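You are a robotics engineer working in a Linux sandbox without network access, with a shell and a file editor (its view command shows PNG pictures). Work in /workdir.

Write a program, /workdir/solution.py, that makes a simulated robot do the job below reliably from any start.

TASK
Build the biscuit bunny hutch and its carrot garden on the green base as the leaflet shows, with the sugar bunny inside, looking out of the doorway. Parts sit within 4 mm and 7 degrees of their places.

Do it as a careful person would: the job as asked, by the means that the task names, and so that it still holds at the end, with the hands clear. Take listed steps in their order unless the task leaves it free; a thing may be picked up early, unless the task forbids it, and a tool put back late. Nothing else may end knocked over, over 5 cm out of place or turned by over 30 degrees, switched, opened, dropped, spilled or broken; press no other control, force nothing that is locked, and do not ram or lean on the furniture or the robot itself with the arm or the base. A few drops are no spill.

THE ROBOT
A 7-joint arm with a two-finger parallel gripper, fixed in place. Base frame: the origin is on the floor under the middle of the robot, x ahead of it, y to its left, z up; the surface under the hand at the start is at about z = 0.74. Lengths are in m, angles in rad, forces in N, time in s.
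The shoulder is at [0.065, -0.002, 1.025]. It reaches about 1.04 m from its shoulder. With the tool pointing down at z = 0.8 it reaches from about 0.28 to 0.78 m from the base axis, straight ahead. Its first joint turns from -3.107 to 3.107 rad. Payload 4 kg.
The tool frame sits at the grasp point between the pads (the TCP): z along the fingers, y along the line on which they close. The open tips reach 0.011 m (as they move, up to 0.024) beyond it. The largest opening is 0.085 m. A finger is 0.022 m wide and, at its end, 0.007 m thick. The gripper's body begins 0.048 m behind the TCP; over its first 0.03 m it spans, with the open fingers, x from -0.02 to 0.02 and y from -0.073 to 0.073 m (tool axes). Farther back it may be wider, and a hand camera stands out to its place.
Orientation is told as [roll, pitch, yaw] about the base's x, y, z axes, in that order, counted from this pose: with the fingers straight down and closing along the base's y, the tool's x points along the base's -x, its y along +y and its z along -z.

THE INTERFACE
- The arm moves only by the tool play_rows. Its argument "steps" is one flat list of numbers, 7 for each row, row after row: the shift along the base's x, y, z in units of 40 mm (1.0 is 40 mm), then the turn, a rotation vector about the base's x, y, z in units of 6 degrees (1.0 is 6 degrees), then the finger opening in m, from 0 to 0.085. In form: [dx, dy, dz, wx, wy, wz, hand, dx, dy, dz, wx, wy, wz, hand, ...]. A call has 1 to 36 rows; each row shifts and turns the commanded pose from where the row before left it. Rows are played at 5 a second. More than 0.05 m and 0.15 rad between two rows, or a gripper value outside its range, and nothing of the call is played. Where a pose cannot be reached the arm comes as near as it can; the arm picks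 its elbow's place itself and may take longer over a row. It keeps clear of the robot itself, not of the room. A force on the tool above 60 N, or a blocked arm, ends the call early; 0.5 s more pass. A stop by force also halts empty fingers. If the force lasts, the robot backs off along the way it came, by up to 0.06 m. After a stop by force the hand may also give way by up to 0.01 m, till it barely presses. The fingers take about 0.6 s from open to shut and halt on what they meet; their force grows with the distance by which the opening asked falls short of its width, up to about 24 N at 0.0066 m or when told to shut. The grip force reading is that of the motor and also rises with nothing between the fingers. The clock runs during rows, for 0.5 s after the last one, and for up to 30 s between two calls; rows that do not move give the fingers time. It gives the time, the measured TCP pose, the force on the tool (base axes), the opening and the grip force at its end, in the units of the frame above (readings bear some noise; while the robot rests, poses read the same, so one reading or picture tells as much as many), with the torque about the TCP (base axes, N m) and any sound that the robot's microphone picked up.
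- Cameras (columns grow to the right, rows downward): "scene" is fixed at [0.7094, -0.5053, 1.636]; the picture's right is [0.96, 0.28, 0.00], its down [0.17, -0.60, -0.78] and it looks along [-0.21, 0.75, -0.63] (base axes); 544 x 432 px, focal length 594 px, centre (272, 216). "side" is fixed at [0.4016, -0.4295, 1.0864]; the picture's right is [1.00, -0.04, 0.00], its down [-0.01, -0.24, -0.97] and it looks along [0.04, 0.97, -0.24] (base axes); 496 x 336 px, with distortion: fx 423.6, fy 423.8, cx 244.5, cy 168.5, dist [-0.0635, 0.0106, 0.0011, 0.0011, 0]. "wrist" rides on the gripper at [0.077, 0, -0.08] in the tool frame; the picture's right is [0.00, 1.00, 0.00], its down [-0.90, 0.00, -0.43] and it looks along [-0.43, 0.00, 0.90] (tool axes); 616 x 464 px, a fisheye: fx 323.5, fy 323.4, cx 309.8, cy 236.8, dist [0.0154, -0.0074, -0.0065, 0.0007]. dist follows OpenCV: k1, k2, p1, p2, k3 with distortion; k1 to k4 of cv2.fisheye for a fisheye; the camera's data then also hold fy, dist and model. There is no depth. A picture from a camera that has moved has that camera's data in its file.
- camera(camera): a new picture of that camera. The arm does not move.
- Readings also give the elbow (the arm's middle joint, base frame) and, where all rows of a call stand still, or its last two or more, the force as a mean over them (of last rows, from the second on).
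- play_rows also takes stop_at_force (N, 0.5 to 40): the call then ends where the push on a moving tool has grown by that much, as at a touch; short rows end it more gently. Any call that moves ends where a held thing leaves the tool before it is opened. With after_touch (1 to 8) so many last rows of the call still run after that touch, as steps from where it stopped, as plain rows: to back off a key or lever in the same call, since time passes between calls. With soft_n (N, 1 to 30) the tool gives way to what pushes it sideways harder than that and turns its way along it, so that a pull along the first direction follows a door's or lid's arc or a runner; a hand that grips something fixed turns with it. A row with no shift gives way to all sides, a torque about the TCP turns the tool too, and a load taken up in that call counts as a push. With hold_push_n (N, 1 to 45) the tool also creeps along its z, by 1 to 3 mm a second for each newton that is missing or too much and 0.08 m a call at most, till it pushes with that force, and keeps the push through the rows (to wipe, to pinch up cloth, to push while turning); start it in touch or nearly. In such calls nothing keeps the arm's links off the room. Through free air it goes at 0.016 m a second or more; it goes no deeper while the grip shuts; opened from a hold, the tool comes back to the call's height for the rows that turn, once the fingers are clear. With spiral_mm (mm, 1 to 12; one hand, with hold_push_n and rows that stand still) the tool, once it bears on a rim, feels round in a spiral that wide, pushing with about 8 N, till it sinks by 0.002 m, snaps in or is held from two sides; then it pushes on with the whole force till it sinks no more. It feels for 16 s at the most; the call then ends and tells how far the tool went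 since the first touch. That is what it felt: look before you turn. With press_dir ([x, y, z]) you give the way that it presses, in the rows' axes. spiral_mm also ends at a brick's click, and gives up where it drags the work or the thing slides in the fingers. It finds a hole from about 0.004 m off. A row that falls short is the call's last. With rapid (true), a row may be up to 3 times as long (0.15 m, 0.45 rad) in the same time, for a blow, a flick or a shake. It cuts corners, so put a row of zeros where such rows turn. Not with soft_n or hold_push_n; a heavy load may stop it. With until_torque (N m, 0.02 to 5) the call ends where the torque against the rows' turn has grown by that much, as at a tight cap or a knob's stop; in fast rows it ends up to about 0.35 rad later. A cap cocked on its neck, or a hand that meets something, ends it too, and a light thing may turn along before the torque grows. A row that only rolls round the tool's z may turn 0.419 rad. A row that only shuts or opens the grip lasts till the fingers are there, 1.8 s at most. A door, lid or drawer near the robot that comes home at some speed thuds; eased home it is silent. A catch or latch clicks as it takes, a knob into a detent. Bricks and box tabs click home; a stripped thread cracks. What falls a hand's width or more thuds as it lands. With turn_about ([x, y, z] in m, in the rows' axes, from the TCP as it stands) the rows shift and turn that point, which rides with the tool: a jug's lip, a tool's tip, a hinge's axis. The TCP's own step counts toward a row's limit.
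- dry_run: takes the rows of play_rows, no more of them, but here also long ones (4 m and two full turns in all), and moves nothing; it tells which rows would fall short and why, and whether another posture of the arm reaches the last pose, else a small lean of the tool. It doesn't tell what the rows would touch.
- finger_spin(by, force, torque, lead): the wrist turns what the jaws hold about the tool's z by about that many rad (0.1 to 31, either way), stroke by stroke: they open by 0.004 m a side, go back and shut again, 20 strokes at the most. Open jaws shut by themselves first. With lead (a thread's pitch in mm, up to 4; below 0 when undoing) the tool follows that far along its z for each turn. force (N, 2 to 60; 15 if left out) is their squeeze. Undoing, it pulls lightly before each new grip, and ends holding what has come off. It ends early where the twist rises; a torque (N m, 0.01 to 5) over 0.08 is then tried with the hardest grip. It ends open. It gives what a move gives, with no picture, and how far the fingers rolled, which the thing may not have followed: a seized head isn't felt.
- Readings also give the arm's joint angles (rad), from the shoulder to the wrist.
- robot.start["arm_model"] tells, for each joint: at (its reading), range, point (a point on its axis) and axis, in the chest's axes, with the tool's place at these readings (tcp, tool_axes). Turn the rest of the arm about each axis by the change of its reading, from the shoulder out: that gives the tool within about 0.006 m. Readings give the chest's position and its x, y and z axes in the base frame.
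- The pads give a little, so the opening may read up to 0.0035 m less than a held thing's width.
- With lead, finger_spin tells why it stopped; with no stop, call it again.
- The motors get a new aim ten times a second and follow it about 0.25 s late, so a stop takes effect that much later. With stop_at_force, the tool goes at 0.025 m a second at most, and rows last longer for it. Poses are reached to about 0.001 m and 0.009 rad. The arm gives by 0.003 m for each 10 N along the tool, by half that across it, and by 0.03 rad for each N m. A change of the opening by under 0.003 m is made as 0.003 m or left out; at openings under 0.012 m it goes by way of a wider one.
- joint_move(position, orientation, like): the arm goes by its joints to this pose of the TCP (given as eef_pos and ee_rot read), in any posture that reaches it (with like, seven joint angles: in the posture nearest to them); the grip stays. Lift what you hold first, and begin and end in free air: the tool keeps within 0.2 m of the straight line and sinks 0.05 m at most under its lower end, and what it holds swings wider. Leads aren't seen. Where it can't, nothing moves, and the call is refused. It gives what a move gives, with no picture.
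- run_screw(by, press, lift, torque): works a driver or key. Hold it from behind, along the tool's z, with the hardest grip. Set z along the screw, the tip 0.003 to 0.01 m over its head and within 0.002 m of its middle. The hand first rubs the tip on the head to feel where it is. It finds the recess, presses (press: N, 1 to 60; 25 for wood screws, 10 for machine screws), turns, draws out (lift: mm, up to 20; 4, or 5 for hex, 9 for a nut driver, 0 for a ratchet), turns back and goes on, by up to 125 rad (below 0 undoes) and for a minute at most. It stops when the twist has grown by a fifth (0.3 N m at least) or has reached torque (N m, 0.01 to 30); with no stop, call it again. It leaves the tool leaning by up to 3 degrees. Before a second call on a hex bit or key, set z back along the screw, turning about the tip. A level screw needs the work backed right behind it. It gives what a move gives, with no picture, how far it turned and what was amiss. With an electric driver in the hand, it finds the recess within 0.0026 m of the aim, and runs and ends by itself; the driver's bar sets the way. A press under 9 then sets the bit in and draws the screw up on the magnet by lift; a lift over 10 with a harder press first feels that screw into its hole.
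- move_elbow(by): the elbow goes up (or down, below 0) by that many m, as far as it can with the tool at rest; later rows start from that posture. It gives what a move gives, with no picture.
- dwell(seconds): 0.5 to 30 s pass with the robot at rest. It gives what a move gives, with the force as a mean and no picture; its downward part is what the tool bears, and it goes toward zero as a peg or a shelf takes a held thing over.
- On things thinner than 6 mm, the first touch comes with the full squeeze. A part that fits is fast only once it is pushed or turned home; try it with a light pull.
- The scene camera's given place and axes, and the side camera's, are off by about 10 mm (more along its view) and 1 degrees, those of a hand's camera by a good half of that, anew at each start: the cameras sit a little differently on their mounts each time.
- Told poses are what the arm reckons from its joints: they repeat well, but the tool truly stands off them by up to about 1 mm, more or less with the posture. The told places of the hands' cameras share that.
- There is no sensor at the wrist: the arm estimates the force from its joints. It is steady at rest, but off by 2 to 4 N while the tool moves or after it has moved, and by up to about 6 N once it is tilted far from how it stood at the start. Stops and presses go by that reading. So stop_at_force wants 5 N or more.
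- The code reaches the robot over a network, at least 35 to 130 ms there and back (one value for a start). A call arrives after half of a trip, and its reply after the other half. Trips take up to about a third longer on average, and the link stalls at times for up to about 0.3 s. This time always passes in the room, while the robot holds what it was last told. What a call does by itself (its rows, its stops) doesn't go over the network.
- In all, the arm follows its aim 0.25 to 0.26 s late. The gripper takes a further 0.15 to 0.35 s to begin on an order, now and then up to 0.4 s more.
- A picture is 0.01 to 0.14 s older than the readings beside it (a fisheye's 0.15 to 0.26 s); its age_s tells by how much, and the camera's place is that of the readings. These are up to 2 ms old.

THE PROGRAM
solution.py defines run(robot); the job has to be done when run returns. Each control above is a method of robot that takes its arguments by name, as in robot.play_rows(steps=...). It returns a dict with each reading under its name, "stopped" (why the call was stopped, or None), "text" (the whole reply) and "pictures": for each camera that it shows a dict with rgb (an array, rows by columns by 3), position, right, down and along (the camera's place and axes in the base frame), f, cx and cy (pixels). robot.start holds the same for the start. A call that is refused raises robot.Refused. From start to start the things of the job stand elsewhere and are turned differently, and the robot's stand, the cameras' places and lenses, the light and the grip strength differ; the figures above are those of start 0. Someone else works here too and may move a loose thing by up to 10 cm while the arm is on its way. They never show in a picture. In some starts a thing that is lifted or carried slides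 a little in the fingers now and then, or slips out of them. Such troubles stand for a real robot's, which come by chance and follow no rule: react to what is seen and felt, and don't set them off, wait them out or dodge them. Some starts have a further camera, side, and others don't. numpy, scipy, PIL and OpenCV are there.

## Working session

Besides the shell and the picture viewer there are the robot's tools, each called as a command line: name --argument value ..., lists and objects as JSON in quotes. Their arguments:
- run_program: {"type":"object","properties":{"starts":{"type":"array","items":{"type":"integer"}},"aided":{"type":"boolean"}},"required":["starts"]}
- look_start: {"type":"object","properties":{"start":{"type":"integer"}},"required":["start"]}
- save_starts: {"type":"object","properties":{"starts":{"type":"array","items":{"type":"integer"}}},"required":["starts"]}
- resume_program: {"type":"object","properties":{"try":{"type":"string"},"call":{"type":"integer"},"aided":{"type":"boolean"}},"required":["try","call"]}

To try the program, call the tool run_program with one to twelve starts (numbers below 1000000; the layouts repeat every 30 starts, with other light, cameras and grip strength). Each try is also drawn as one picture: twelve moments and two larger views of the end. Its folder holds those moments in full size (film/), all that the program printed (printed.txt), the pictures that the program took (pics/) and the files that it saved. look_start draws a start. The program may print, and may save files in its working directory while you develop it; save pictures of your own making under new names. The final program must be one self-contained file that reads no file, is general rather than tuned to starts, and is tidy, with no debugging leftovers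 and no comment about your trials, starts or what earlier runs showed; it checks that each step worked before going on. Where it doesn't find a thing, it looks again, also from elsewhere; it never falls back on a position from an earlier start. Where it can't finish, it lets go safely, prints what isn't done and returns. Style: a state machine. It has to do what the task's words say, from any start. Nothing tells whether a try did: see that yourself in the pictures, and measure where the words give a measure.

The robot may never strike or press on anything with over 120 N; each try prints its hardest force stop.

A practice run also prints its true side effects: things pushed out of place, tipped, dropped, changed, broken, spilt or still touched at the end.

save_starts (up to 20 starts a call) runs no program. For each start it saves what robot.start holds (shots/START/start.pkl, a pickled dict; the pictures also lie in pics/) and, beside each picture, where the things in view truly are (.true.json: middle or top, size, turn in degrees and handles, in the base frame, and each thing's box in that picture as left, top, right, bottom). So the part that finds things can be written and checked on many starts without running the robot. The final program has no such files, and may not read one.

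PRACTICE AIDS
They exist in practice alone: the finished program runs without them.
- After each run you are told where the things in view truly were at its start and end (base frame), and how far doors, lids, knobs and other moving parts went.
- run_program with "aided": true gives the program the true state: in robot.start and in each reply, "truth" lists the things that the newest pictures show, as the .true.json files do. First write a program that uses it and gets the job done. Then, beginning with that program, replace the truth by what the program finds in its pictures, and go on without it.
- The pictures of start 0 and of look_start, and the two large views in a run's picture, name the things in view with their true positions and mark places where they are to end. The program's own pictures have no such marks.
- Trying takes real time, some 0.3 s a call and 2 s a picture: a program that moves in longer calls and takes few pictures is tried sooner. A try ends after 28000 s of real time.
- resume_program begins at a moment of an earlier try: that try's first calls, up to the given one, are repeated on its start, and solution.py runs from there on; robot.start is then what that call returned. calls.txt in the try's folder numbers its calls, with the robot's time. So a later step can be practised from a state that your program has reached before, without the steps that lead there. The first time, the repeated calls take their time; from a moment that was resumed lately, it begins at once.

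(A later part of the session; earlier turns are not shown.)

```bash
cd /workdir && cat src/e_parts.py
```

```text
# ---------------------------------------------------------------------------------------------
# Finding things: cues that many views agree on, then the fit of a shape
# ---------------------------------------------------------------------------------------------

HUES = ("biscuit", "orange", "yellow", "pink", "leaf", "white", "wood")
CUES = HUES + ("rings", "sugar")
FINE, COARSE = 1.25 * MM, 4 * MM
LOOSE = (4, 4, 4, 12, 12, 12) * MM_DEG
PLUMB = (3, 3, 1, 0.02, 0.02, 3) * MM_DEG
SLOT_LEAN = 25 * DEG


def smooth(image, width):
    return cv2.GaussianBlur(image, (0, 0), width / FINE)


def ring_cue(rgb):
    """Thin dark lines across pale wafer."""
    closed = cv2.morphologyEx(rgb, cv2.MORPH_CLOSE, np.ones((5, 5)))
    dip = 1 - rgb.mean(-1) / (closed.mean(-1) + 1e-3)
    return np.minimum(6 * smooth(np.clip(4 * dip - 0.6, 0, 1) * likeness(closed, "wafer"), 3.5 * MM), 1)


def sugar_cue(rgb):
    """White that is shaded on a small scale, as a figure is and a tray is not."""
    white = smooth(likeness(rgb, "white"), 1 * MM)
    inside = np.clip(2 * cv2.erode(white, np.ones((3, 3))) - 0.6, 0, 1)

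    def mean(image, width):
        return smooth(image * inside, width) / (smooth(inside, width) + 1e-3)

    light = np.log(rgb.mean(-1) + 0.1)
    return np.minimum(12 * mean(np.abs(mean(light, 1.2 * MM) - mean(light, 6 * MM)), 3 * MM), 1) * white


class Volume:
    """A grid over the table that holds, for each cue, the share of the views that show it there."""

    def __init__(self, frame, low, high, views, ignored=()):
        level, margin = 15 * MM, 0.05
        self.plan = Plan(frame, low, high, COARSE)
        fine = Plan(frame, np.subtract(low, margin), np.add(high, margin), FINE)
        rows, columns = self.plan.cells.shape[:2]
        total = np.zeros((len(CUES) + 1, 30, rows, columns), np.float32)
        for view in views:
            rgb, seen = fine.lay(view, level, ignored)
            cues = [smooth(likeness(rgb, hue), 1.5 * MM) for hue in HUES] + [ring_cue(rgb), sugar_cue(rgb), 1]
            images = [(cue * seen).astype(np.float32) for cue in cues]
            eye = carry(inverse(frame), view.eye)
            for layer in range(total.shape[1]):
                scale = (eye[2] - level) / max(eye[2] - layer * COARSE, 1e-3)
                warp = np.c_[np.eye(2) * COARSE * scale, eye[:2] + (self.plan.low - eye[:2]) * scale - fine.low] / FINE
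                for sums, image in zip(total, images):
                    sums[layer] += cv2.warpAffine(image, warp, (columns, rows),
                                                  flags=cv2.INTER_LINEAR | cv2.WARP_INVERSE_MAP)
        self.cues = dict(zip(CUES, total[:-1] / np.maximum(total[-1] + 0.5, 2.5)))
        self.cues["baked"] = np.minimum(self.cues["biscuit"] + self.cues["pink"], 1)

    def scores(self, kind, T):
        """For each cell, how well a thing's signs are met when it has pose T from that cell."""
        product = 1.0
        for cue, points, allowance in kind.signs_at(T):
            layers, pad = self.cues[cue], 60
            rows, columns = layers.shape[1:]
            total = np.zeros((rows + 2 * pad, columns + 2 * pad), np.float32)
            for x, y, z in np.round(carry(T, points) / COARSE).astype(int):
                total[pad - y:pad - y + rows, pad - x:pad - x + columns] += layers[np.clip(z, 0, len(layers) - 1)]
            product = product * (total[pad:-pad, pad:-pad] / len(points) + allowance) / (1 + allowance)
        return product

    def score_at(self, kind, T):
        """How well a thing's signs are met when it has pose T."""
        local = inverse(self.plan.frame) @ T
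        column, row = np.round((local[:2, 3] - self.plan.low) / COARSE).astype(int)
        scores = self.scores(kind, shift(*-local[:2, 3]) @ local)
        return scores[row, column] if 0 <= row < len(scores) and 0 <= column < scores.shape[1] else 0.0

    def candidates(self, kind, rests, known):
        """The poses, for one way to rest, at which the cues speak for a kind of thing; scored, the likeliest first."""
        cells = self.plan.cells
        ground = np.zeros(cells.shape[:2])
        for shape, T in known:
            if shape.flat:
                points = carry(self.plan.frame, np.dstack([cells, ground + MM]))
                ground[lies_within(points, [(shape, T)])] = shape.high[2]
        footprint = np.ptp(carry(rests[0], kind.shape.corners), axis=0)[:2].max()
        poses, scores = [], []
        for level in np.unique(ground):
            borne = ndimage.maximum_filter(ground == level, int(footprint / 2 / COARSE))
            for T in (shift(z=level) @ rest for rest in rests):
                if carry(T, kind.shape.corners)[:, 2].min() > -MM and (level == 0 or not kind.shape.flat):
                    poses.append(T)
                    scores.append(self.scores(kind, T) * borne)
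        if not poses:
            return []
        best, which = np.max(scores, 0), np.argmax(scores, 0)
        found = [(best[y, x], self.plan.frame @ shift(*cells[y, x]) @ poses[which[y, x]])
                 for y, x in np.argwhere((best == ndimage.maximum_filter(best, 5)) & (best > kind.faintest))]
        return sorted((entry for entry in found if not lies_within(kind.centre(entry[1]), known)),
                      key=lambda entry: -entry[0])


def core(shape, colour, most=40):
    """Points spread through a shape's solids of one colour."""
    grid = np.stack(np.meshgrid(*(np.arange(np.ceil(a / MM), b / MM) * MM for a, b in zip(shape.low, shape.high))), -1)
    points = grid.reshape(-1, 3)
    depth = np.min([solid.distance(points) for solid in shape.solids if solid.colour == colour], 0)
    points = points[depth < max(0.6 * depth.min(), -2.5 * MM)]
    chosen = [points[0]]
    gaps = np.inf
    while len(chosen) < most:
        gaps = np.minimum(gaps, np.linalg.norm(points - chosen[-1], axis=1))
        if gaps.max() < COARSE:
            break
        chosen.append(points[gaps.argmax()])
    return np.array(chosen)


def lean_of(T):
    """How far a panel leans about its bottom edge."""
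    return float(np.arctan2(T[2, 1], T[2, 2]))


def upper_side(T):
    """The angle, about its own z, of the side that a lying thing turns upward."""
    return float(np.arctan2(T[2, 1], T[2, 0]))


def leaned_in_slot(T, lean):
    """A panel's pose once it has rocked to this lean."""
    return T @ turned_about(pose(), (0, 0, 6 * MM), (lean - lean_of(T), 0, 0))


def resting(shape, lean, yaws, sunk=0, spin=0):
    """A shape's poses about a point of the ground: spun on its face, leaned, at these yaws, sunk by so many mm."""
    leaned = turn(x=lean * DEG) @ turn(y=spin * DEG) @ shift(z=-shape.middle[2])
    lift = -carry(leaned, shape.corners)[:, 2].min() - sunk * MM
    return [shift(z=lift) @ turn(z=yaw * DEG) @ leaned for yaw in yaws]


class Kind:
    """A kind of thing, how it is recognised and, if it is a part, how it is held.

    signs: cues, each with the points (mm) that should show it and how far it may be missing
    rests: the ways in which it usually rests, as resting() takes them; falls: those after a fall
    play: how far (mm, degrees) the thing may be off such a rest, along and about its own axes
    faintest, least: the lowest score of its signs, and the lowest agreement of its outline
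    twins: the turns after which it looks the same
    """

    def __init__(self, name, shape, count, signs, rests, play, faintest=0.2, least=0.2, falls=(), twins=(), grasps=()):
        self.name, self.shape, self.count, self.faintest, self.least = name, shape, count, faintest, least
        self.signs = [(cue, core(shape, cue) if points is None else np.multiply(points, MM), allowance)
                      for cue, points, allowance in signs]
        self.rests, self.falls = ([resting(shape, *way) for way in ways] for ways in (rests, falls))
        self.play, self.clear = np.multiply(play, MM_DEG), 1.4 * least
        self.twins, self.is_round = twins, len(twins) > 2
        self.grasps = sorted(grasps, key=lambda grasp: grasp.cost)

    def centre(self, T):
        return carry(T, self.shape.middle)

    def signs_at(self, T):
        return self.signs

    def refine(self, T, views, others, play=None):
        """The best fitting pose near T, and the agreement of the views with it."""
        views = views_of(self.centre(T), views)
        if play is None:
            play = self.play if tilt(T) < 5 * DEG else np.maximum(self.play, LOOSE)
        if self.is_round:
            play = np.r_[play[:5], 0.1 * DEG]
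        fitted = fit(self.shape, T, views, play, others, (8, 5, 3, 2))
        better = self.second_guess(T, fitted, views, others)
        if better is not fitted:
            fitted = fit(self.shape, better, views, play * np.repeat([0.5, 1], 3), others, (3, 3, 2, 2))
        return fitted, agreement(self.shape, fitted, views, others)[0]

    def search(self, T, views, others, play=None):
        """The same, for a thing that may have stirred since it was at T."""
        best = T, 0.0
        for start in self.variants(T):
            if best[1] < self.clear:
                best = max(best, self.refine(start, views, others, play), key=lambda found: found[1])
        return best

    def second_guess(self, start, fitted, views, others):
        """A better start, for kinds whose outline can mislead a fit."""
        return fitted

    def variants(self, T):
        """The poses that a thing last known at T may well have taken by itself."""
        return [T]

    def near_misses(self, T):
        """The poses in which a thing may come to rest after a fall over its place T."""
        return self.variants(T)

    def telltale(self, T, views):
        """0 to 1: how clearly the views show what the outline alone doesn't tell."""
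        return 0.0

    def is_evident(self, T, views, share):
        """Whether views from all round show enough, besides this share of the outline, to go by."""
        return True


class PanelKind(Kind):
    def refine(self, T, views, others, play=None):
        """Left to itself a panel can't rest at a slight lean: if it fits about as well upright, it is upright."""
        fitted, share = super().refine(T, views, others, play)
        if play is None and tilt(fitted) < 6 * DEG:
            upright = shift(*self.centre(fitted)) @ turn(z=heading(fitted)) @ shift(*-self.shape.middle)
            return max((fitted, 0.85 * share), super().refine(upright, views, others, PLUMB),
                       key=lambda found: found[1])
        return fitted, share

    def variants(self, T):
        """A panel may lean to either side of its slot."""
        if tilt(T) > SLOT_LEAN:
            return [T]
        return [T] + [leaned_in_slot(T, lean * DEG) for lean in (0, -4, 4, -8, 8, -12, 12, -17, 17, -22, 22)]

    def near_misses(self, T):
        """It may also stand on a corner in its slot."""
        spun = [self.spun(T, side * degrees) for side in (-1, 1) for degrees in (12, 25, 38)]
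        return self.variants(T) + [shift(z=T[2, 3] - carry(S, self.shape.corners)[:, 2].min()) @ S for S in spun]

    def spun(self, T, degrees):
        """A panel's pose after a turn within its own plane."""
        return T @ turned_about(pose(), self.shape.middle, (0, degrees * DEG, 0))


class WallKind(PanelKind):
    WINDOW = ([(x, z) for x in (-12, 0, 12) for z in range(27, 47, 3)]
              + [(x, z) for x in range(-9, 10, 3) for z in (25.3, 47.4)])

    def second_guess(self, start, fitted, views, others):
        """The outline is nearly square; the iced window tells which edge is the top."""
        poses = [fitted] + [self.spun(fitted, degrees) for degrees in (90, 180, 270)]
        white, seen = np.zeros((2, len(poses)))
        for view, (i, T) in itertools.product(views, enumerate(poses)):
            facing = unit(view.eye - self.centre(T)) @ T[:3, 1]
            points = carry(T, [(x * MM, np.sign(facing) * 3 * MM, z * MM) for x, z in self.WINDOW])
            pixels = view.project(points)
            weights = facing ** 2 * view.sample(pixels, view.unblocked) * ~hidden(view.eye, points, others)
            red, blue = hue_of(view.sample(pixels))
            white[i] += weights @ np.clip(1.2 + blue - red, 0, 1)
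            seen[i] += weights.sum()
        scores = white / (seen + 3) + (0.06, 0, 0, 0)
        return poses[scores.argmax()] if seen.min() > 5 else fitted


class FenceKind(PanelKind):
    def second_guess(self, start, fitted, views, others):
        """Only its small pickets tell the top of a fence that lies."""
        if tilt(fitted) < SLOT_LEAN:
            return fitted
        other = fit(self.shape, self.spun(fitted, 180), views, LOOSE, others, (4, 3, 2))
        return max(fitted, other, key=lambda T: agreement(self.shape, T, views, others))


class DoorwayKind(PanelKind):
    def telltale(self, T, views):
        """The pale rack shows through the doorway."""
        points = carry(T, [(x * MM, 0, z * MM) for x in (-12, -4, 4, 12) for z in range(20, 46, 5)])
        view = max(views_of(points[0], views), key=lambda view: abs(unit(view.eye - points[0]) @ T[:3, 1])
                   / length(view.eye - points[0]), default=views[0])
        red, blue = hue_of(view.sample(view.project(points)))
        return np.mean(red - blue < 0.45)


class RoofKind(Kind):
    def signs_at(self, T):
        """From below it is plain biscuit."""
        return self.signs if T[2, 2] > 0.5 else [("baked", self.signs[0][1] - 3 * MM * UP, 0)]


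class RollKind(Kind):
    def second_guess(self, start, fitted, views, others):
        """The rings repeat, so a fit may be off by one."""
        return max([fitted, fitted @ shift(z=-12 * MM), fitted @ shift(z=12 * MM)],
                   key=lambda T: agreement(self.shape, T, views, others))

    def near_misses(self, T):
        """It may lie on either roof, against the knob."""
        across = np.cross(UP, T[:3, 2])
        return [shift(*across * side * 21 * MM - UP * 6 * MM) @ turned_about(T, T[:3, 3], UP * yaw * DEG)
                @ shift(z=slid * MM) for side in (-1, 1) for yaw in (-10, 0, 10) for slid in (-18, 0, 18)] + [T]


class CarrotKind(Kind):
    def second_guess(self, start, fitted, views, others):
        """One that lies fits nearly as well end for end."""
        if tilt(fitted) < 70 * DEG:
            return fitted
        swapped = turned_about(fitted, carry(fitted, (0, 0, 17.5 * MM)), UP * np.pi)
        other = fit(self.shape, swapped, views, LOOSE, others, (4, 3, 2))
        return max(fitted, other, key=lambda T: agreement(self.shape, T, views, others))

    def near_misses(self, T):
        """It may lean in its hole."""
        return [T] + [T @ turned_about(pose(), (0, 0, 10 * MM), ray_toward(bearing * DEG, np.pi / 2) * 16 * DEG)
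                      for bearing in range(0, 360, 45)]


class BunnyKind(Kind):
    def refine(self, T, views, others, play=None):
        """White on white, a fit may well end inside a rack."""
        fitted, share = super().refine(T, views, others, play)
        sunk = clearance([(self.shape, fitted)], [thing for thing in others if thing[0] is not BASE], MM) < -4.5 * MM
        return fitted, share / 3 if sunk and play is None else share

    def search(self, T, views, others, play=None):
        """Short of a good fit, it tries all the ways to rest with the body or the head at the same spot."""
        fits = [self.refine(T, views, others, play)]
        if play is None and fits[0][1] < 0.42:
            body, head, nearest = 17 * MM * UP, 31 * MM * UP, views_of(self.centre(T), views, 4)
            spot = np.r_[carry(T, body)[:2], max(TABLE, carry(T, self.shape.corners)[:, 2].min())]
            starts = [shift(*spot) @ shift(*-carry(rest, point)[:2]) @ rest for way in self.rests + self.falls
                      for point, first in ((body, 0), (head, 1)) for rest in way[first::2]]
            rough = [fit(self.shape, start, nearest, 2 * LOOSE, others, (10, 6, 3)) for start in starts]
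            rough.sort(key=lambda start: -agreement(self.shape, start, nearest, others)[0])
            fits += [self.refine(start, views, others) for start in rough[:5]]
        return max(fits, key=lambda found: found[1] + self.telltale(found[0], views) / 2)

    def second_guess(self, start, fitted, views, others):
        """The outline is nearly round; the face tells the way that the bunny looks, unless it lies on it."""
        def moves(most):
            steps = np.arange(-most, most + 1, 1.5) * MM
            shifts = np.array([shift(x, y) for x in steps for y in steps])
            return shifts[:, None] @ [turn(z=yaw * DEG) for yaw in range(0, 360, 10)]

        poses = np.vstack([start @ moves(9 if tilt(start) < 5 * DEG else 4.5), fitted @ moves(4.5)]).reshape(-1, 4, 4)
        scores = face_evidence(poses, views)
        best = poses[scores.argmax()] if scores.max() > 0.5 else fitted
        if tilt(fitted) < 70 * DEG:
            return best
        prone = fitted @ turn(z=upper_side(fitted) - 90 * DEG)
        fits = [fit(self.shape, T, views, LOOSE / 2, others, (4, 3, 2)) for T in (best, prone)]
        return max(fits, key=lambda T: agreement(self.shape, T, views, others)[0] + self.telltale(T, views))

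    def telltale(self, T, views):
        return np.clip(face_evidence(T[None], views_of(self.centre(T), views))[0] / 4, 0, 0.3)

    def is_evident(self, T, views, share):
        """Much else is white, so the face has to show unless the bunny lies on it, or lies and fits very well."""
        least = 0.32 if T[2, 1] > 0.5 else 0.5 if T[2, 2] < 0.5 else np.inf
        return share > least or face_evidence(T[None], views)[0] > 0.5


def face_evidence(poses, views):
    """For each pose, how much the views show the bunny's pink ears and dark eyes where they should."""
    def shown(view, points, normal):
        turned = np.einsum("nij,kj->nki", poses[:, :3, :3], np.multiply(points, MM))
        pixels = view.project(turned + poses[:, None, :3, 3])
        facing = (unit(view.eye - poses[:, :3, 3]) * (poses[:, :3, :3] @ unit(normal))).sum(1)
        return view.sample(pixels), np.clip(2 * facing - 0.2, 0, 1) * view.sample(pixels[:, 0], view.unblocked)

    total = np.zeros(len(poses))
    for view, x in itertools.product(views, (-4.3, 4.3)):
        rgb, weight = shown(view, [(x, -2.2, 39.5), (x, -2.2, 43), (x, -2.2, 46.5), (0, -12.2, 29)], (0, -1, 0.15))
        ear = likeness(rgb, "rose").mean(1)
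        around = carry(turn(-0.3, 0, x / 9), [(0, 0, 0), (2.8, 0.4, 0), (-2.8, 0.4, 0), (0, 0.4, 2.8), (0, 0.4, -2.8)])
        rgb, sideways = shown(view, around + (x, -10.8, 32.1), (x / 9, -0.85, 0.3))
        light, fur = rgb.mean(-1), likeness(rgb[:, 1:], "white").mean(1)
        eye = np.clip(4 * (1 - light[:, 0] / (np.sort(light[:, 1:], 1)[:, 1] + 1e-3)), 0, 1)
        total += weight * (ear * fur - 0.15) + sideways * (eye * fur - 0.2) / 2
    return total


def views_of(point, views, most=7):
    """The nearest of the views that show a point."""
    views = [view for view in views if view.sample(view.project(point[None]), view.unblocked)[0] > 0.5]
    return sorted(views, key=lambda view: length(view.eye - point))[:most]


def lies_within(points, things):
    """Whether points are in the box around one of the things."""
    margin = np.array([4, 4, 0]) * MM
    return np.any([(np.abs(carry(inverse(T), points) - shape.middle) < (shape.high - shape.low) / 2 + margin).all(-1)
                   for shape, T in things], 0)


def recognise(volume, kind, count, views, known, crowd=(), hints=(), refuted=(), fallen=False):
    """Up to so many things of a kind, apart from the things known and clear of a crowd: poses and agreements.

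    Hints are scored poses that are worth a try in any case; refuted are points where a close look found none.
    """
    def merit(entry):
        score, T, share = entry
        against = sum(length(kind.centre(T) - spot) < 25 * MM for spot in refuted)
        return score / 2 + share + kind.telltale(T, views) - against / 8

    taken = [thing for thing in known if thing[0] is not ROOF or kind.shape is ROOF or not fallen]
    starts = [(score, T) for score, T in hints if score > kind.faintest]
    ways = kind.rests + kind.falls * fallen
    for rank, rests in enumerate(ways):
        usual, spots = rank == 0, []
        for score, T in volume.candidates(kind, rests, taken):
            tried = sum(length(kind.centre(T) - spot) < 30 * MM for spot in spots)
            if tried <= usual and len(spots) < (count + 2) * (1 + usual + usual * fallen):
                if clearance([(kind.shape, T)], crowd, 6 * MM) >= (-3 if fallen else 6) * MM:
                    spots.append(kind.centre(T))
                    starts.append((score, T))
    fits = [(score, *kind.refine(T, views, known)) for score, T in starts]
    spots = []
    for score, T in sorted(starts, key=lambda start: -start[0]) if fallen else ():
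        if len(spots) < 3 and all(length(kind.centre(T) - spot) > 30 * MM for spot in spots):
            spots.append(kind.centre(T))
            fits.append((score, *kind.search(T, views, known)))
    fits.sort(key=merit, reverse=True)
    recognise.log = [(round(a, 2), T, round(s, 2)) for s, T, a in fits]  #DEV
    found = []
    for _, T, share in fits:
        if share > kind.least and not lies_within(kind.centre(T), taken + [(kind.shape, other) for other, _ in found]):
            found.append((T, share))
    return found[:count]
```

```bash
cd /workdir && cat src/i_job.py
```

```text
# ---------------------------------------------------------------------------------------------
# The job
# ---------------------------------------------------------------------------------------------

# The points of the table (mm from the base) that a survey looks at, with the camera's bearing, slant and distance
OVERVIEWS = [(40, -60, 0, 25, 330), (-160, -70, 0, 25, 330), (-20, 0, 0, 10, 200), (300, -70, 0, 25, 330),
             (320, -40, -90, 15, 330), (120, -150, -90, 20, 330), (30, 0, -90, 0, 220), (-200, -120, -90, 15, 330),
             (-230, -70, 180, 25, 330), (0, 0, 180, 35, 220), (0, -100, 180, 25, 330), (270, -70, 180, 25, 330)]
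WALL_RACK_SPOT = (-0.235, -0.03, 0.04)
# Where a part is tried in turn, in mm along and across its slot; one try is well aside, to feel the rim's height
PROBES = [(0, 0), (1.4, 0), (-1.4, 0), (0, 1.2), (0, -1.2), (0, 4), (0, 0), (2.8, 0), (-2.8, 0), (1.2, 1.2),
          (-1.2, -1.2), (4.3, 0), (-4.3, 0), (0, 2.4), (0, -2.4), (6, 0), (-6, 0), (1.2, -1.2), (-1.2, 1.2), (0, 0)]
# How far (mm) the foot of a panel that tips is set over, from one try to the next
NUDGES = (1, -2, 1.5, -1)
# How low a part may hang in the fingers unnoticed, and how much deeper than on the rim it goes in a slot at least
SAG, RIM = 8.5 * MM, 7 * MM
# The force (N) that counts as a touch, and the number of setbacks that the job puts up with
TOUCH, PATIENCE = 7, 32


class Job:
    """The state machine. Each state is a method that does its work and returns the next state.

    part: the part in work; place: where it belongs; target: where it goes next; origin: where it came from
    stance: how the hand stands at it; grasp: how it is held, while it is
    spots: where a missing part may be; doubts: parts that may be off their places
    shorts, leans: how far the part stopped short, and how it tipped, at each try to put it
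    """

    def __init__(self, robot):
        self.robot, self.arm = robot, Arm(robot)
        self.scene = self.white = self.mount = None
        self.part = self.place = self.target = self.origin = self.stance = self.grasp = None
        self.spots, self.doubts, self.shorts, self.leans = [], [], [], []
        self.setbacks, self.searches, self.reviewed = 0, 0, False

    def run(self):
        """Goes from state to state. A move that fails, or pictures that yield no fit, lead to recover."""
        state = self.find_base
        while state is not None:
            _state(self, state)  #DEV
            try:
                state = state()
            except (Interrupted, self.robot.Refused, ValueError) as trouble:
                if isinstance(trouble, Dropped):
                    self.lose()
                state = self.setback(trouble, self.recover)

    def setback(self, reason, state):
        """Counts something that went wrong, and passes on to a state while patience lasts."""
        _note("   SETBACK", str(reason)[:120])  #DEV
        self.setbacks += 1
        if self.setbacks <= PATIENCE:
            return state
        if self.setbacks == PATIENCE + 1:
            print(f"Giving up: {reason}.")
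        return self.give_up if self.setbacks <= PATIENCE + 5 else self.report

    # ---- Moving and looking

    @property
    def load(self):
        """The part in the fingers, if any."""
        return None if self.grasp is None else self.part

    def go(self, goal, opening=None):
        """Goes to a pose by a clear way. The fingers narrow before they set out, and widen once there."""
        arm = self.arm
        if opening is not None and opening < arm.opening:
            arm.set_opening(opening)
        if arm.is_contorted:
            self.untwist()
        self.travel(goal, arm.roll)
        if opening is not None and opening > arm.opening:
            arm.set_opening(opening)

    def untwist(self):
        """Takes the hand high over the table, and there brings the arm back to its usual posture."""
        arm = self.arm
        bearing = np.clip(bearing_of(arm.T), 0.2, 1.2)
        high = lookout(bearing)
        if arm.T[2, 3] < high[2, 3] - 0.05:
            self.travel(shift(*high[:3, 3]) @ turn(z=heading(arm.T @ DOWN) - arm.roll / 3) @ DOWN, None)
        arm.straighten(raised(lookout(bearing + aside), rise) for rise in (0, 0.1) for aside in (0, -0.5, 0.4))

    def travel(self, goal, roll):
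        """Plans a way and follows it. With a part in the fingers it makes no detour toward the table's edge."""
        arm, scene, detours = self.arm, self.scene, (DETOUR, DETOUR)
        shapes = [(fingers(max(arm.opening, arm.gap)), pose()), (WRIST, pose())]
        if self.load:
            shapes.append((self.part.kind.shape, inverse(self.grasp.T)))
            ends = [self.part.kind.centre(inverse(scene.base) @ T @ inverse(self.grasp.T)) for T in (arm.T, goal)]
            detours = [np.clip(end[1] - BRINK, 0, DETOUR) for end in ends]
        way = plan_way(arm.T, roll, goal, shapes, scene.obstacles(self.load) if scene else [], detours)
        if way is None:
            raise Interrupted("there is no clear way")
        arm.follow(way)

    def look(self):
        """A view from where the hand is."""
        picture, hand = self.arm.snap()
        if self.load:
            self.part.T = self.arm.T @ inverse(self.grasp.T)
            hand.append(self.part.thing)
        view = View(picture, self.white, hand)
        if self.mount is not None:
            view.T = view.told @ self.mount
        _seen(self, view)  #DEV
        return view

    def look_from(self, poses):
        """The views from those of the poses that exist."""
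        views = []
        for T in poses:
            if T is not None:
                self.go(T, None if self.load else WIDE_OPEN)
                views.append(self.look())
        return views

    def look_closely(self, point, angles=(90, -30, 210), nearest=0.17):
        """Views of a point, looking toward these angles from the base's x; from all round if none are given."""
        bearings = [heading(self.scene.base) + angle * DEG for angle in angles]
        return self.look_from(plan_view(self.scene, point, [bearing], self.arm.roll, nearest) for bearing in bearings)

    def look_across(self):
        """A view of the part from the side, across the way that the camera sees it from the stance."""
        across = np.arctan2(*self.stance.held[1::-1, 1])
        return self.look_from([plan_view(self.scene, self.part.centre, (across, across + np.pi), self.arm.roll)])

    def overviews(self, spots):
        """Poses that look at spots of the table; each setback shifts them a little, for a fresh look."""
        base, aside = self.scene.base, 0.02 * min(self.setbacks, 1) * ray_toward(2.4 * self.setbacks, np.pi / 2)
        return [plan_overview(self.scene, carry(base, (u * MM, v * MM, 16 * MM)) + aside, heading(base) + bearing * DEG,
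                              slant * DEG, distance * MM) for u, v, bearing, slant, distance in spots]

    # ---- Finding things

    def find_base(self):
        """Gets a rough place from the fixed camera, or else from above, and makes sure of it from close by."""
        middle = np.array([0.4, 0.1])
        view = View(self.robot.camera(camera="scene")["pictures"]["scene"])
        score, base = spot_base(view, middle, 0.75, 5 * MM)
        if score < 0.2 or self.setbacks % 2:
            self.go(lookout((1.1, 0.4, 1.7, -0.3)[self.setbacks // 2 % 4]))
            score, base = spot_base(self.look(), middle, 0.75, 5 * MM)
        if score > 0.2:
            self.scene = Scene(base)
            for view in self.look_from(self.overviews(OVERVIEWS[:1])):
                score, base = spot_base(view, base[:3, 3], 0.25, 3 * MM)
                if score > 0.3:
                    self.scene = Scene(base)
                    return self.survey
        return self.setback("the base is not to be seen", self.find_base)

    def survey(self):
        """Looks over the whole table, and closely where a part was lost, and finds all that is on it."""
        scene = self.scene
        views = self.look_from(self.overviews(OVERVIEWS))
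        views += self.look_closely(carry(scene.base, WALL_RACK_SPOT), [90], 0.26)
        for spot in self.spots[:1] + self.spots[1:][-1:]:
            views += self.look_closely(spot, nearest=0.24)
        if self.mount is None:
            self.white = np.median([view.white for view in views], 0)
            for view in views:
                view.balance(self.white)
            scene.base, self.mount = calibrate(scene.base, views)
        else:
            scene.find_base_again(views)
        scene.take_stock(views, self.load)
        _stock(self, views)  #DEV
        if self.load:
            return self.carry_over
        if any(scene.missing().values()) and self.searches < 2:
            self.searches += 1
            return self.setback("not all parts are to be seen", self.survey)
        self.doubts = scene.doubtful(views)
        return self.choose

    def choose(self):
        """Picks the next place in the leaflet's order, and the part for it."""
        scene = self.scene
        if self.doubts:
            self.part = self.doubts.pop()
            return self.inspect
        step = next((step for step in STEPS if not all(map(scene.part_at, step))), None)
        if not self.reviewed and (step is None or (step is ROOF_STEP and not any(map(scene.part_at, step)))):
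            return self.review
        if step is None:
            return self.leave
        parts = [part for part in scene.parts if part.kind is step[0].kind and part.place is None and not part.is_stuck]
        if not parts:
            return self.setback(f"there is no {step[0].kind.name} to be had", self.survey)
        places = [place for place in step if not scene.part_at(place)]
        self.part, self.place, self.stance = best_pair(scene, parts, places)
        return self.locate

    def locate(self):
        """Looks at the part from close by, from all round if it has to be seen in full."""
        part, scene = self.part, self.scene
        in_full = part.kind is BUNNIES or part.is_askew or self.stance is None
        part.views = self.look_closely(part.centre) if in_full else self.look_across()
        if not scene.confirm(part):
            scene.refuted[part.kind].append(part.centre)
            self.spots.append(part.centre)
            return self.setback(f"the {part.kind.name} is not where it was", self.survey)
        if self.place is None:
            return self.approach
        if scene.is_in_place(part, self.place):
            part.place, self.reviewed = self.place, False
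            return self.choose
        above = scene.lying_over(self.place)
        if above:
            self.part, self.place, self.stance = above, None, None
            return self.locate
        return self.approach

    def approach(self):
        """Brings the fingers over the part and looks at it once more."""
        part, scene = self.part, self.scene
        stance, self.target = plan_route(scene, part, self.place)
        if stance is None:
            other = self.place and in_the_way(scene, part, self.place)
            if other:
                self.part, self.place, self.stance = other, None, None
                return self.locate
            part.is_stuck = True
            self.spots.append(part.centre)
            return self.setback(f"the {part.kind.name} cannot be taken", self.choose)
        _plan(self, stance)  #DEV
        self.go(stance.clear, stance.opening)
        part.views.append(self.look())
        before = part.T
        if not scene.confirm(part) and not part.was_doubted:
            part.was_doubted, self.stance = True, None
            return self.locate
        self.stance = stance = stance.moved(part.T @ inverse(before))
        if not self.arm.is_at(stance.clear, 15 * MM, 12 * DEG) or stance.crowding(scene.obstacles(part)) == np.inf:
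            return self.setback("the fingers have no room", self.approach)
        return self.pick

    # ---- Handling parts

    def holds(self):
        """Whether the fingers have stopped on the part. Under the lightest squeeze that doesn't show."""
        arm, grasp = self.arm, self.stance.grasp
        stopped = arm.grip > 2 or arm.gap > arm.opening + 0.6 * MM or grasp.squeeze < MM
        return stopped and arm.gap < grasp.width + 3 * MM

    def lose(self):
        """Forgets the part that was held; it has to be found anew, most likely below the hand."""
        if self.load:
            self.scene.parts.remove(self.part)
            self.spots, self.searches = [np.r_[self.arm.T[:2, 3], TABLE + 20 * MM]], 0
        self.grasp = None

    def tighten(self):
        """Shuts the fingers that stand around the part."""
        arm, stance = self.arm, self.stance
        if stance.lean:
            arm.set_opening(stance.grasp.width + SLACK + stance.leeway)
            arm.settle(arm.T @ inverse(stance.loose) @ stance.held)
        arm.set_opening(stance.grasp.width - stance.grasp.squeeze)
        _note("   gap %.1f grip %.1f" % (arm.gap / MM, arm.grip))  #DEV

    def loosen(self):
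        """Opens the fingers just enough to free the part."""
        arm, stance = self.arm, self.stance
        self.grasp = None
        arm.set_opening(stance.grasp.width + SLACK)
        if stance.lean:
            arm.settle(arm.T @ inverse(stance.held) @ stance.loose)
        arm.set_opening(stance.opening)

    def withdraw(self):
        """Draws the open fingers back, the way that they would come."""
        arm, stance = self.arm, self.stance
        arm.follow(line(arm.T, within_reach(arm.T @ inverse(stance.loose) @ stance.clear), 8 * MM))

    def pick(self):
        """Takes the part, and lifts it; a panel that leans in a slot is first set upright."""
        arm, stance, part = self.arm, self.stance, self.part
        arm.settle(stance.clear)
        if arm.feel(line(stance.clear, stance.loose, 6 * MM), TOUCH + 1):
            arm.follow(line(arm.T, stance.clear, 10 * MM))
            part.bumps.append(stance.loose[:3, 2])
            self.stance = None
            return self.setback("the fingers met something", self.locate)
        arm.settle(stance.loose)
        self.tighten()
        if not self.holds():
            self.loosen()
            self.withdraw()
            return self.setback("the fingers did not get the part", self.survey)
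        self.grasp, part.place, self.spots, self.shorts, self.leans = stance.grasp, None, [], [], []
        slotted = is_slotted(part.kind, stance.T)
        T = leaned_in_slot(stance.T, 0) if slotted else stance.T
        self.origin = Place("where it was", part.kind, (0, 0, 0), 10 * slotted, inverse(self.scene.base) @ T)
        if slotted and abs(lean_of(stance.T)) > 2.5 * DEG:
            stance = stance.moved(T @ inverse(stance.T))
            arm.follow(line(arm.T, stance.held, 3 * MM))
        arm.follow(line(arm.T, stance.lifted(30 * MM), 5 * MM))
        return self.carry_over

    def carry_over(self):
        """Takes the part over its target, and sees whether the base is still where it was."""
        scene, part, target = self.scene, self.part, self.target
        stance = Stop(scene, part, target).stance(self.grasp)[0]
        if stance is None:
            return self.setback("the part cannot be put in as it is held", self.put_back)
        self.go(stance.lifted(target.depth + 16 * MM))
        if not self.holds():
            return self.setback("the part is lost", self.recover)
        before = scene.base
        if target in PLACES + SPARE_SLOTS and not scene.confirm_base([self.look()], part):
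            return self.setback("the base has moved", self.survey)
        self.stance = stance.moved(scene.base @ inverse(before))
        return self.put

    def lower(self, entry, bottom):
        """Goes down by feel; tells by how much a touch stopped the part short of its place."""
        arm = self.arm
        arm.settle(entry, self.grasp.T)
        touched = arm.feel(line(entry, raised(bottom, -MM), 3 * MM), TOUCH)
        _note("   put", touched, _r(np.r_[(arm.T[:3, 3] - self.stance.held[:3, 3]) @ self.stance.T[:3, :3], 0, 0, 0])[:3])  #DEV
        return arm.T[2, 3] - bottom[2, 3] if touched else 0.0

    def put(self):
        """Lowers the part. If it stops short it is tried a little aside.

        It may also have slid down in the fingers: then it is in where it goes a good deal deeper than elsewhere.
        """
        arm, stance, target, shorts = self.arm, self.stance, self.target, self.shorts
        was_in = len(shorts) > 1 and shorts[-1] == max(shorts) > min(shorts) + RIM
        along_slot, across_slot = np.multiply(PROBES[np.argmin(shorts) if was_in else len(shorts)], MM)
        aside = shift(*carry(turn(z=heading(stance.T)), (along_slot, across_slot, 0)))
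        short = self.lower(aside @ stance.lifted(arm.T[2, 3] - stance.held[2, 3]), aside @ stance.held)
        shorts.append(short)
        is_in = short < (SAG if len(shorts) == 1 else max(SAG / 2, max(shorts) - RIM))
        if is_in or not (target.depth or target in PLACES) or (target is self.origin and len(shorts) > 5):
            return self.release
        arm.follow(line(arm.T, aside @ stance.lifted(short + target.depth + 3 * MM), 6 * MM))
        if len(shorts) % 5 or target is self.origin:
            return self.put
        return self.setback("the part does not go in", self.carry_over if len(shorts) < len(PROBES) else self.put_back)

    def put_back(self):
        """Takes the part back to where it came from or, if it can't go there, sets it down where it is."""
        arm = self.arm
        if self.target is not self.origin:
            self.target, self.shorts = self.origin, []
            return self.carry_over
        arm.feel(line(arm.T, raised(arm.T, TABLE - arm.T[2, 3]), 4 * MM), TOUCH)
        self.loosen()
        self.withdraw()
        self.scene.parts.remove(self.part)
        return self.setback("the part had to be set down", self.survey)

    def release(self):
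        """Frees the part. The fingers stay around a panel till it is seen to stand by itself."""
        part, scene, target = self.part, self.scene, self.target
        part.T = raised(self.stance.T, scene.goal(target)[2, 3] - self.stance.T[2, 3])
        part.place, self.reviewed = target if target in PLACES else None, False
        self.loosen()
        if part.kind in PANEL_KINDS and target.depth and len(self.leans) < len(NUDGES):
            part.views = [self.look()]
            if scene.confirm(part, IN_PLACE) and abs(lean_of(part.T)) > 2 * DEG:
                self.leans.append(lean_of(part.T))
                return self.reseat
        self.withdraw()
        scene.stages = [] if part.place else scene.stages + [target]
        return self.check if part.place else self.setback(f"the {part.kind.name} is not yet in its place", self.choose)

    def reseat(self):
        """Takes a panel that tips again, and sets its foot over a little within the slot."""
        arm, stance = self.arm, self.stance
        self.tighten()
        self.grasp, self.part.place = stance.grasp, None
        seated = shift(*stance.T[:3, 1] * np.sign(self.leans[0]) * NUDGES[len(self.leans) - 1] * MM) @ arm.T
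        arm.follow([raised(arm.T, 3 * MM)])
        self.lower(raised(seated, 3 * MM), seated)
        return self.release

    # ---- Checking

    def check(self):
        """Makes sure that the part just put stands in its place; thoroughly, if it stopped short on the way in."""
        part, scene = self.part, self.scene
        if max(self.shorts) > SAG / 2:
            return self.inspect
        part.views = [self.look()]
        if part.kind is BUNNIES:
            part.views += self.look_closely(part.centre, [90])
        elif part.place in ON_HUTCH:
            part.views += self.look_closely(part.centre, [180 if part.place.T[0, 2] > 0 else 0])
        return self.choose if scene.confirm(part, IN_PLACE) and scene.is_in_place(part, part.place) else self.inspect

    def inspect(self):
        """Looks from all round at a part that seems to be off its place. If it is, it has to be put again."""
        part, scene = self.part, self.scene
        part.views = self.look_closely(part.centre)
        scene.confirm_base(part.views)
        seen = scene.examine(part)
        if seen and scene.is_in_place(part, part.place):
            return self.choose
        name, part.place = part.place.name, None
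        return self.setback(f"{name} is off its place", self.choose if seen else self.survey)

    def review(self):
        """Looks all round what has been built, before the roof closes it in and when it is finished."""
        scene = self.scene
        views = self.look_closely(carry(scene.base, (0, 0, 0.05)), (90, 10, 170), 0.22)
        if not scene.confirm_base(views):
            return self.setback("the base has moved", self.survey)
        self.doubts, self.reviewed = scene.doubtful(views), True
        return self.choose

    # ---- Endings

    def recover(self):
        """After a move that ended early: backs off upward, and takes the job up again."""
        arm = self.arm
        if self.load and not self.holds():
            self.lose()
        if not self.load and arm.gap > arm.opening + 0.6 * MM:
            arm.set_opening(arm.gap + RELEASE_ROOM)
        arm.back_off(0.04, 2 * TOUCH)
        if self.mount is None:
            return self.find_base
        return self.carry_over if self.load else self.survey

    def give_up(self):
        return self.put_back if self.load else self.leave

    def leave(self):
        """Takes the hand well away from the work."""
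        if self.scene is not None:
            away = shift(*carry(self.scene.base, (0, -0.2, 0.26)))
            self.go(within_reach(away @ turn(z=heading(self.arm.T @ DOWN)) @ DOWN))
        return self.report

    def report(self):
        missing = [place.name for place in PLACES if self.scene is None or self.scene.part_at(place) is None]
        print("Not in place: " + ", ".join(missing) if missing else "The hutch and its garden are built.")


def run(robot):
    Job(robot).run()
```

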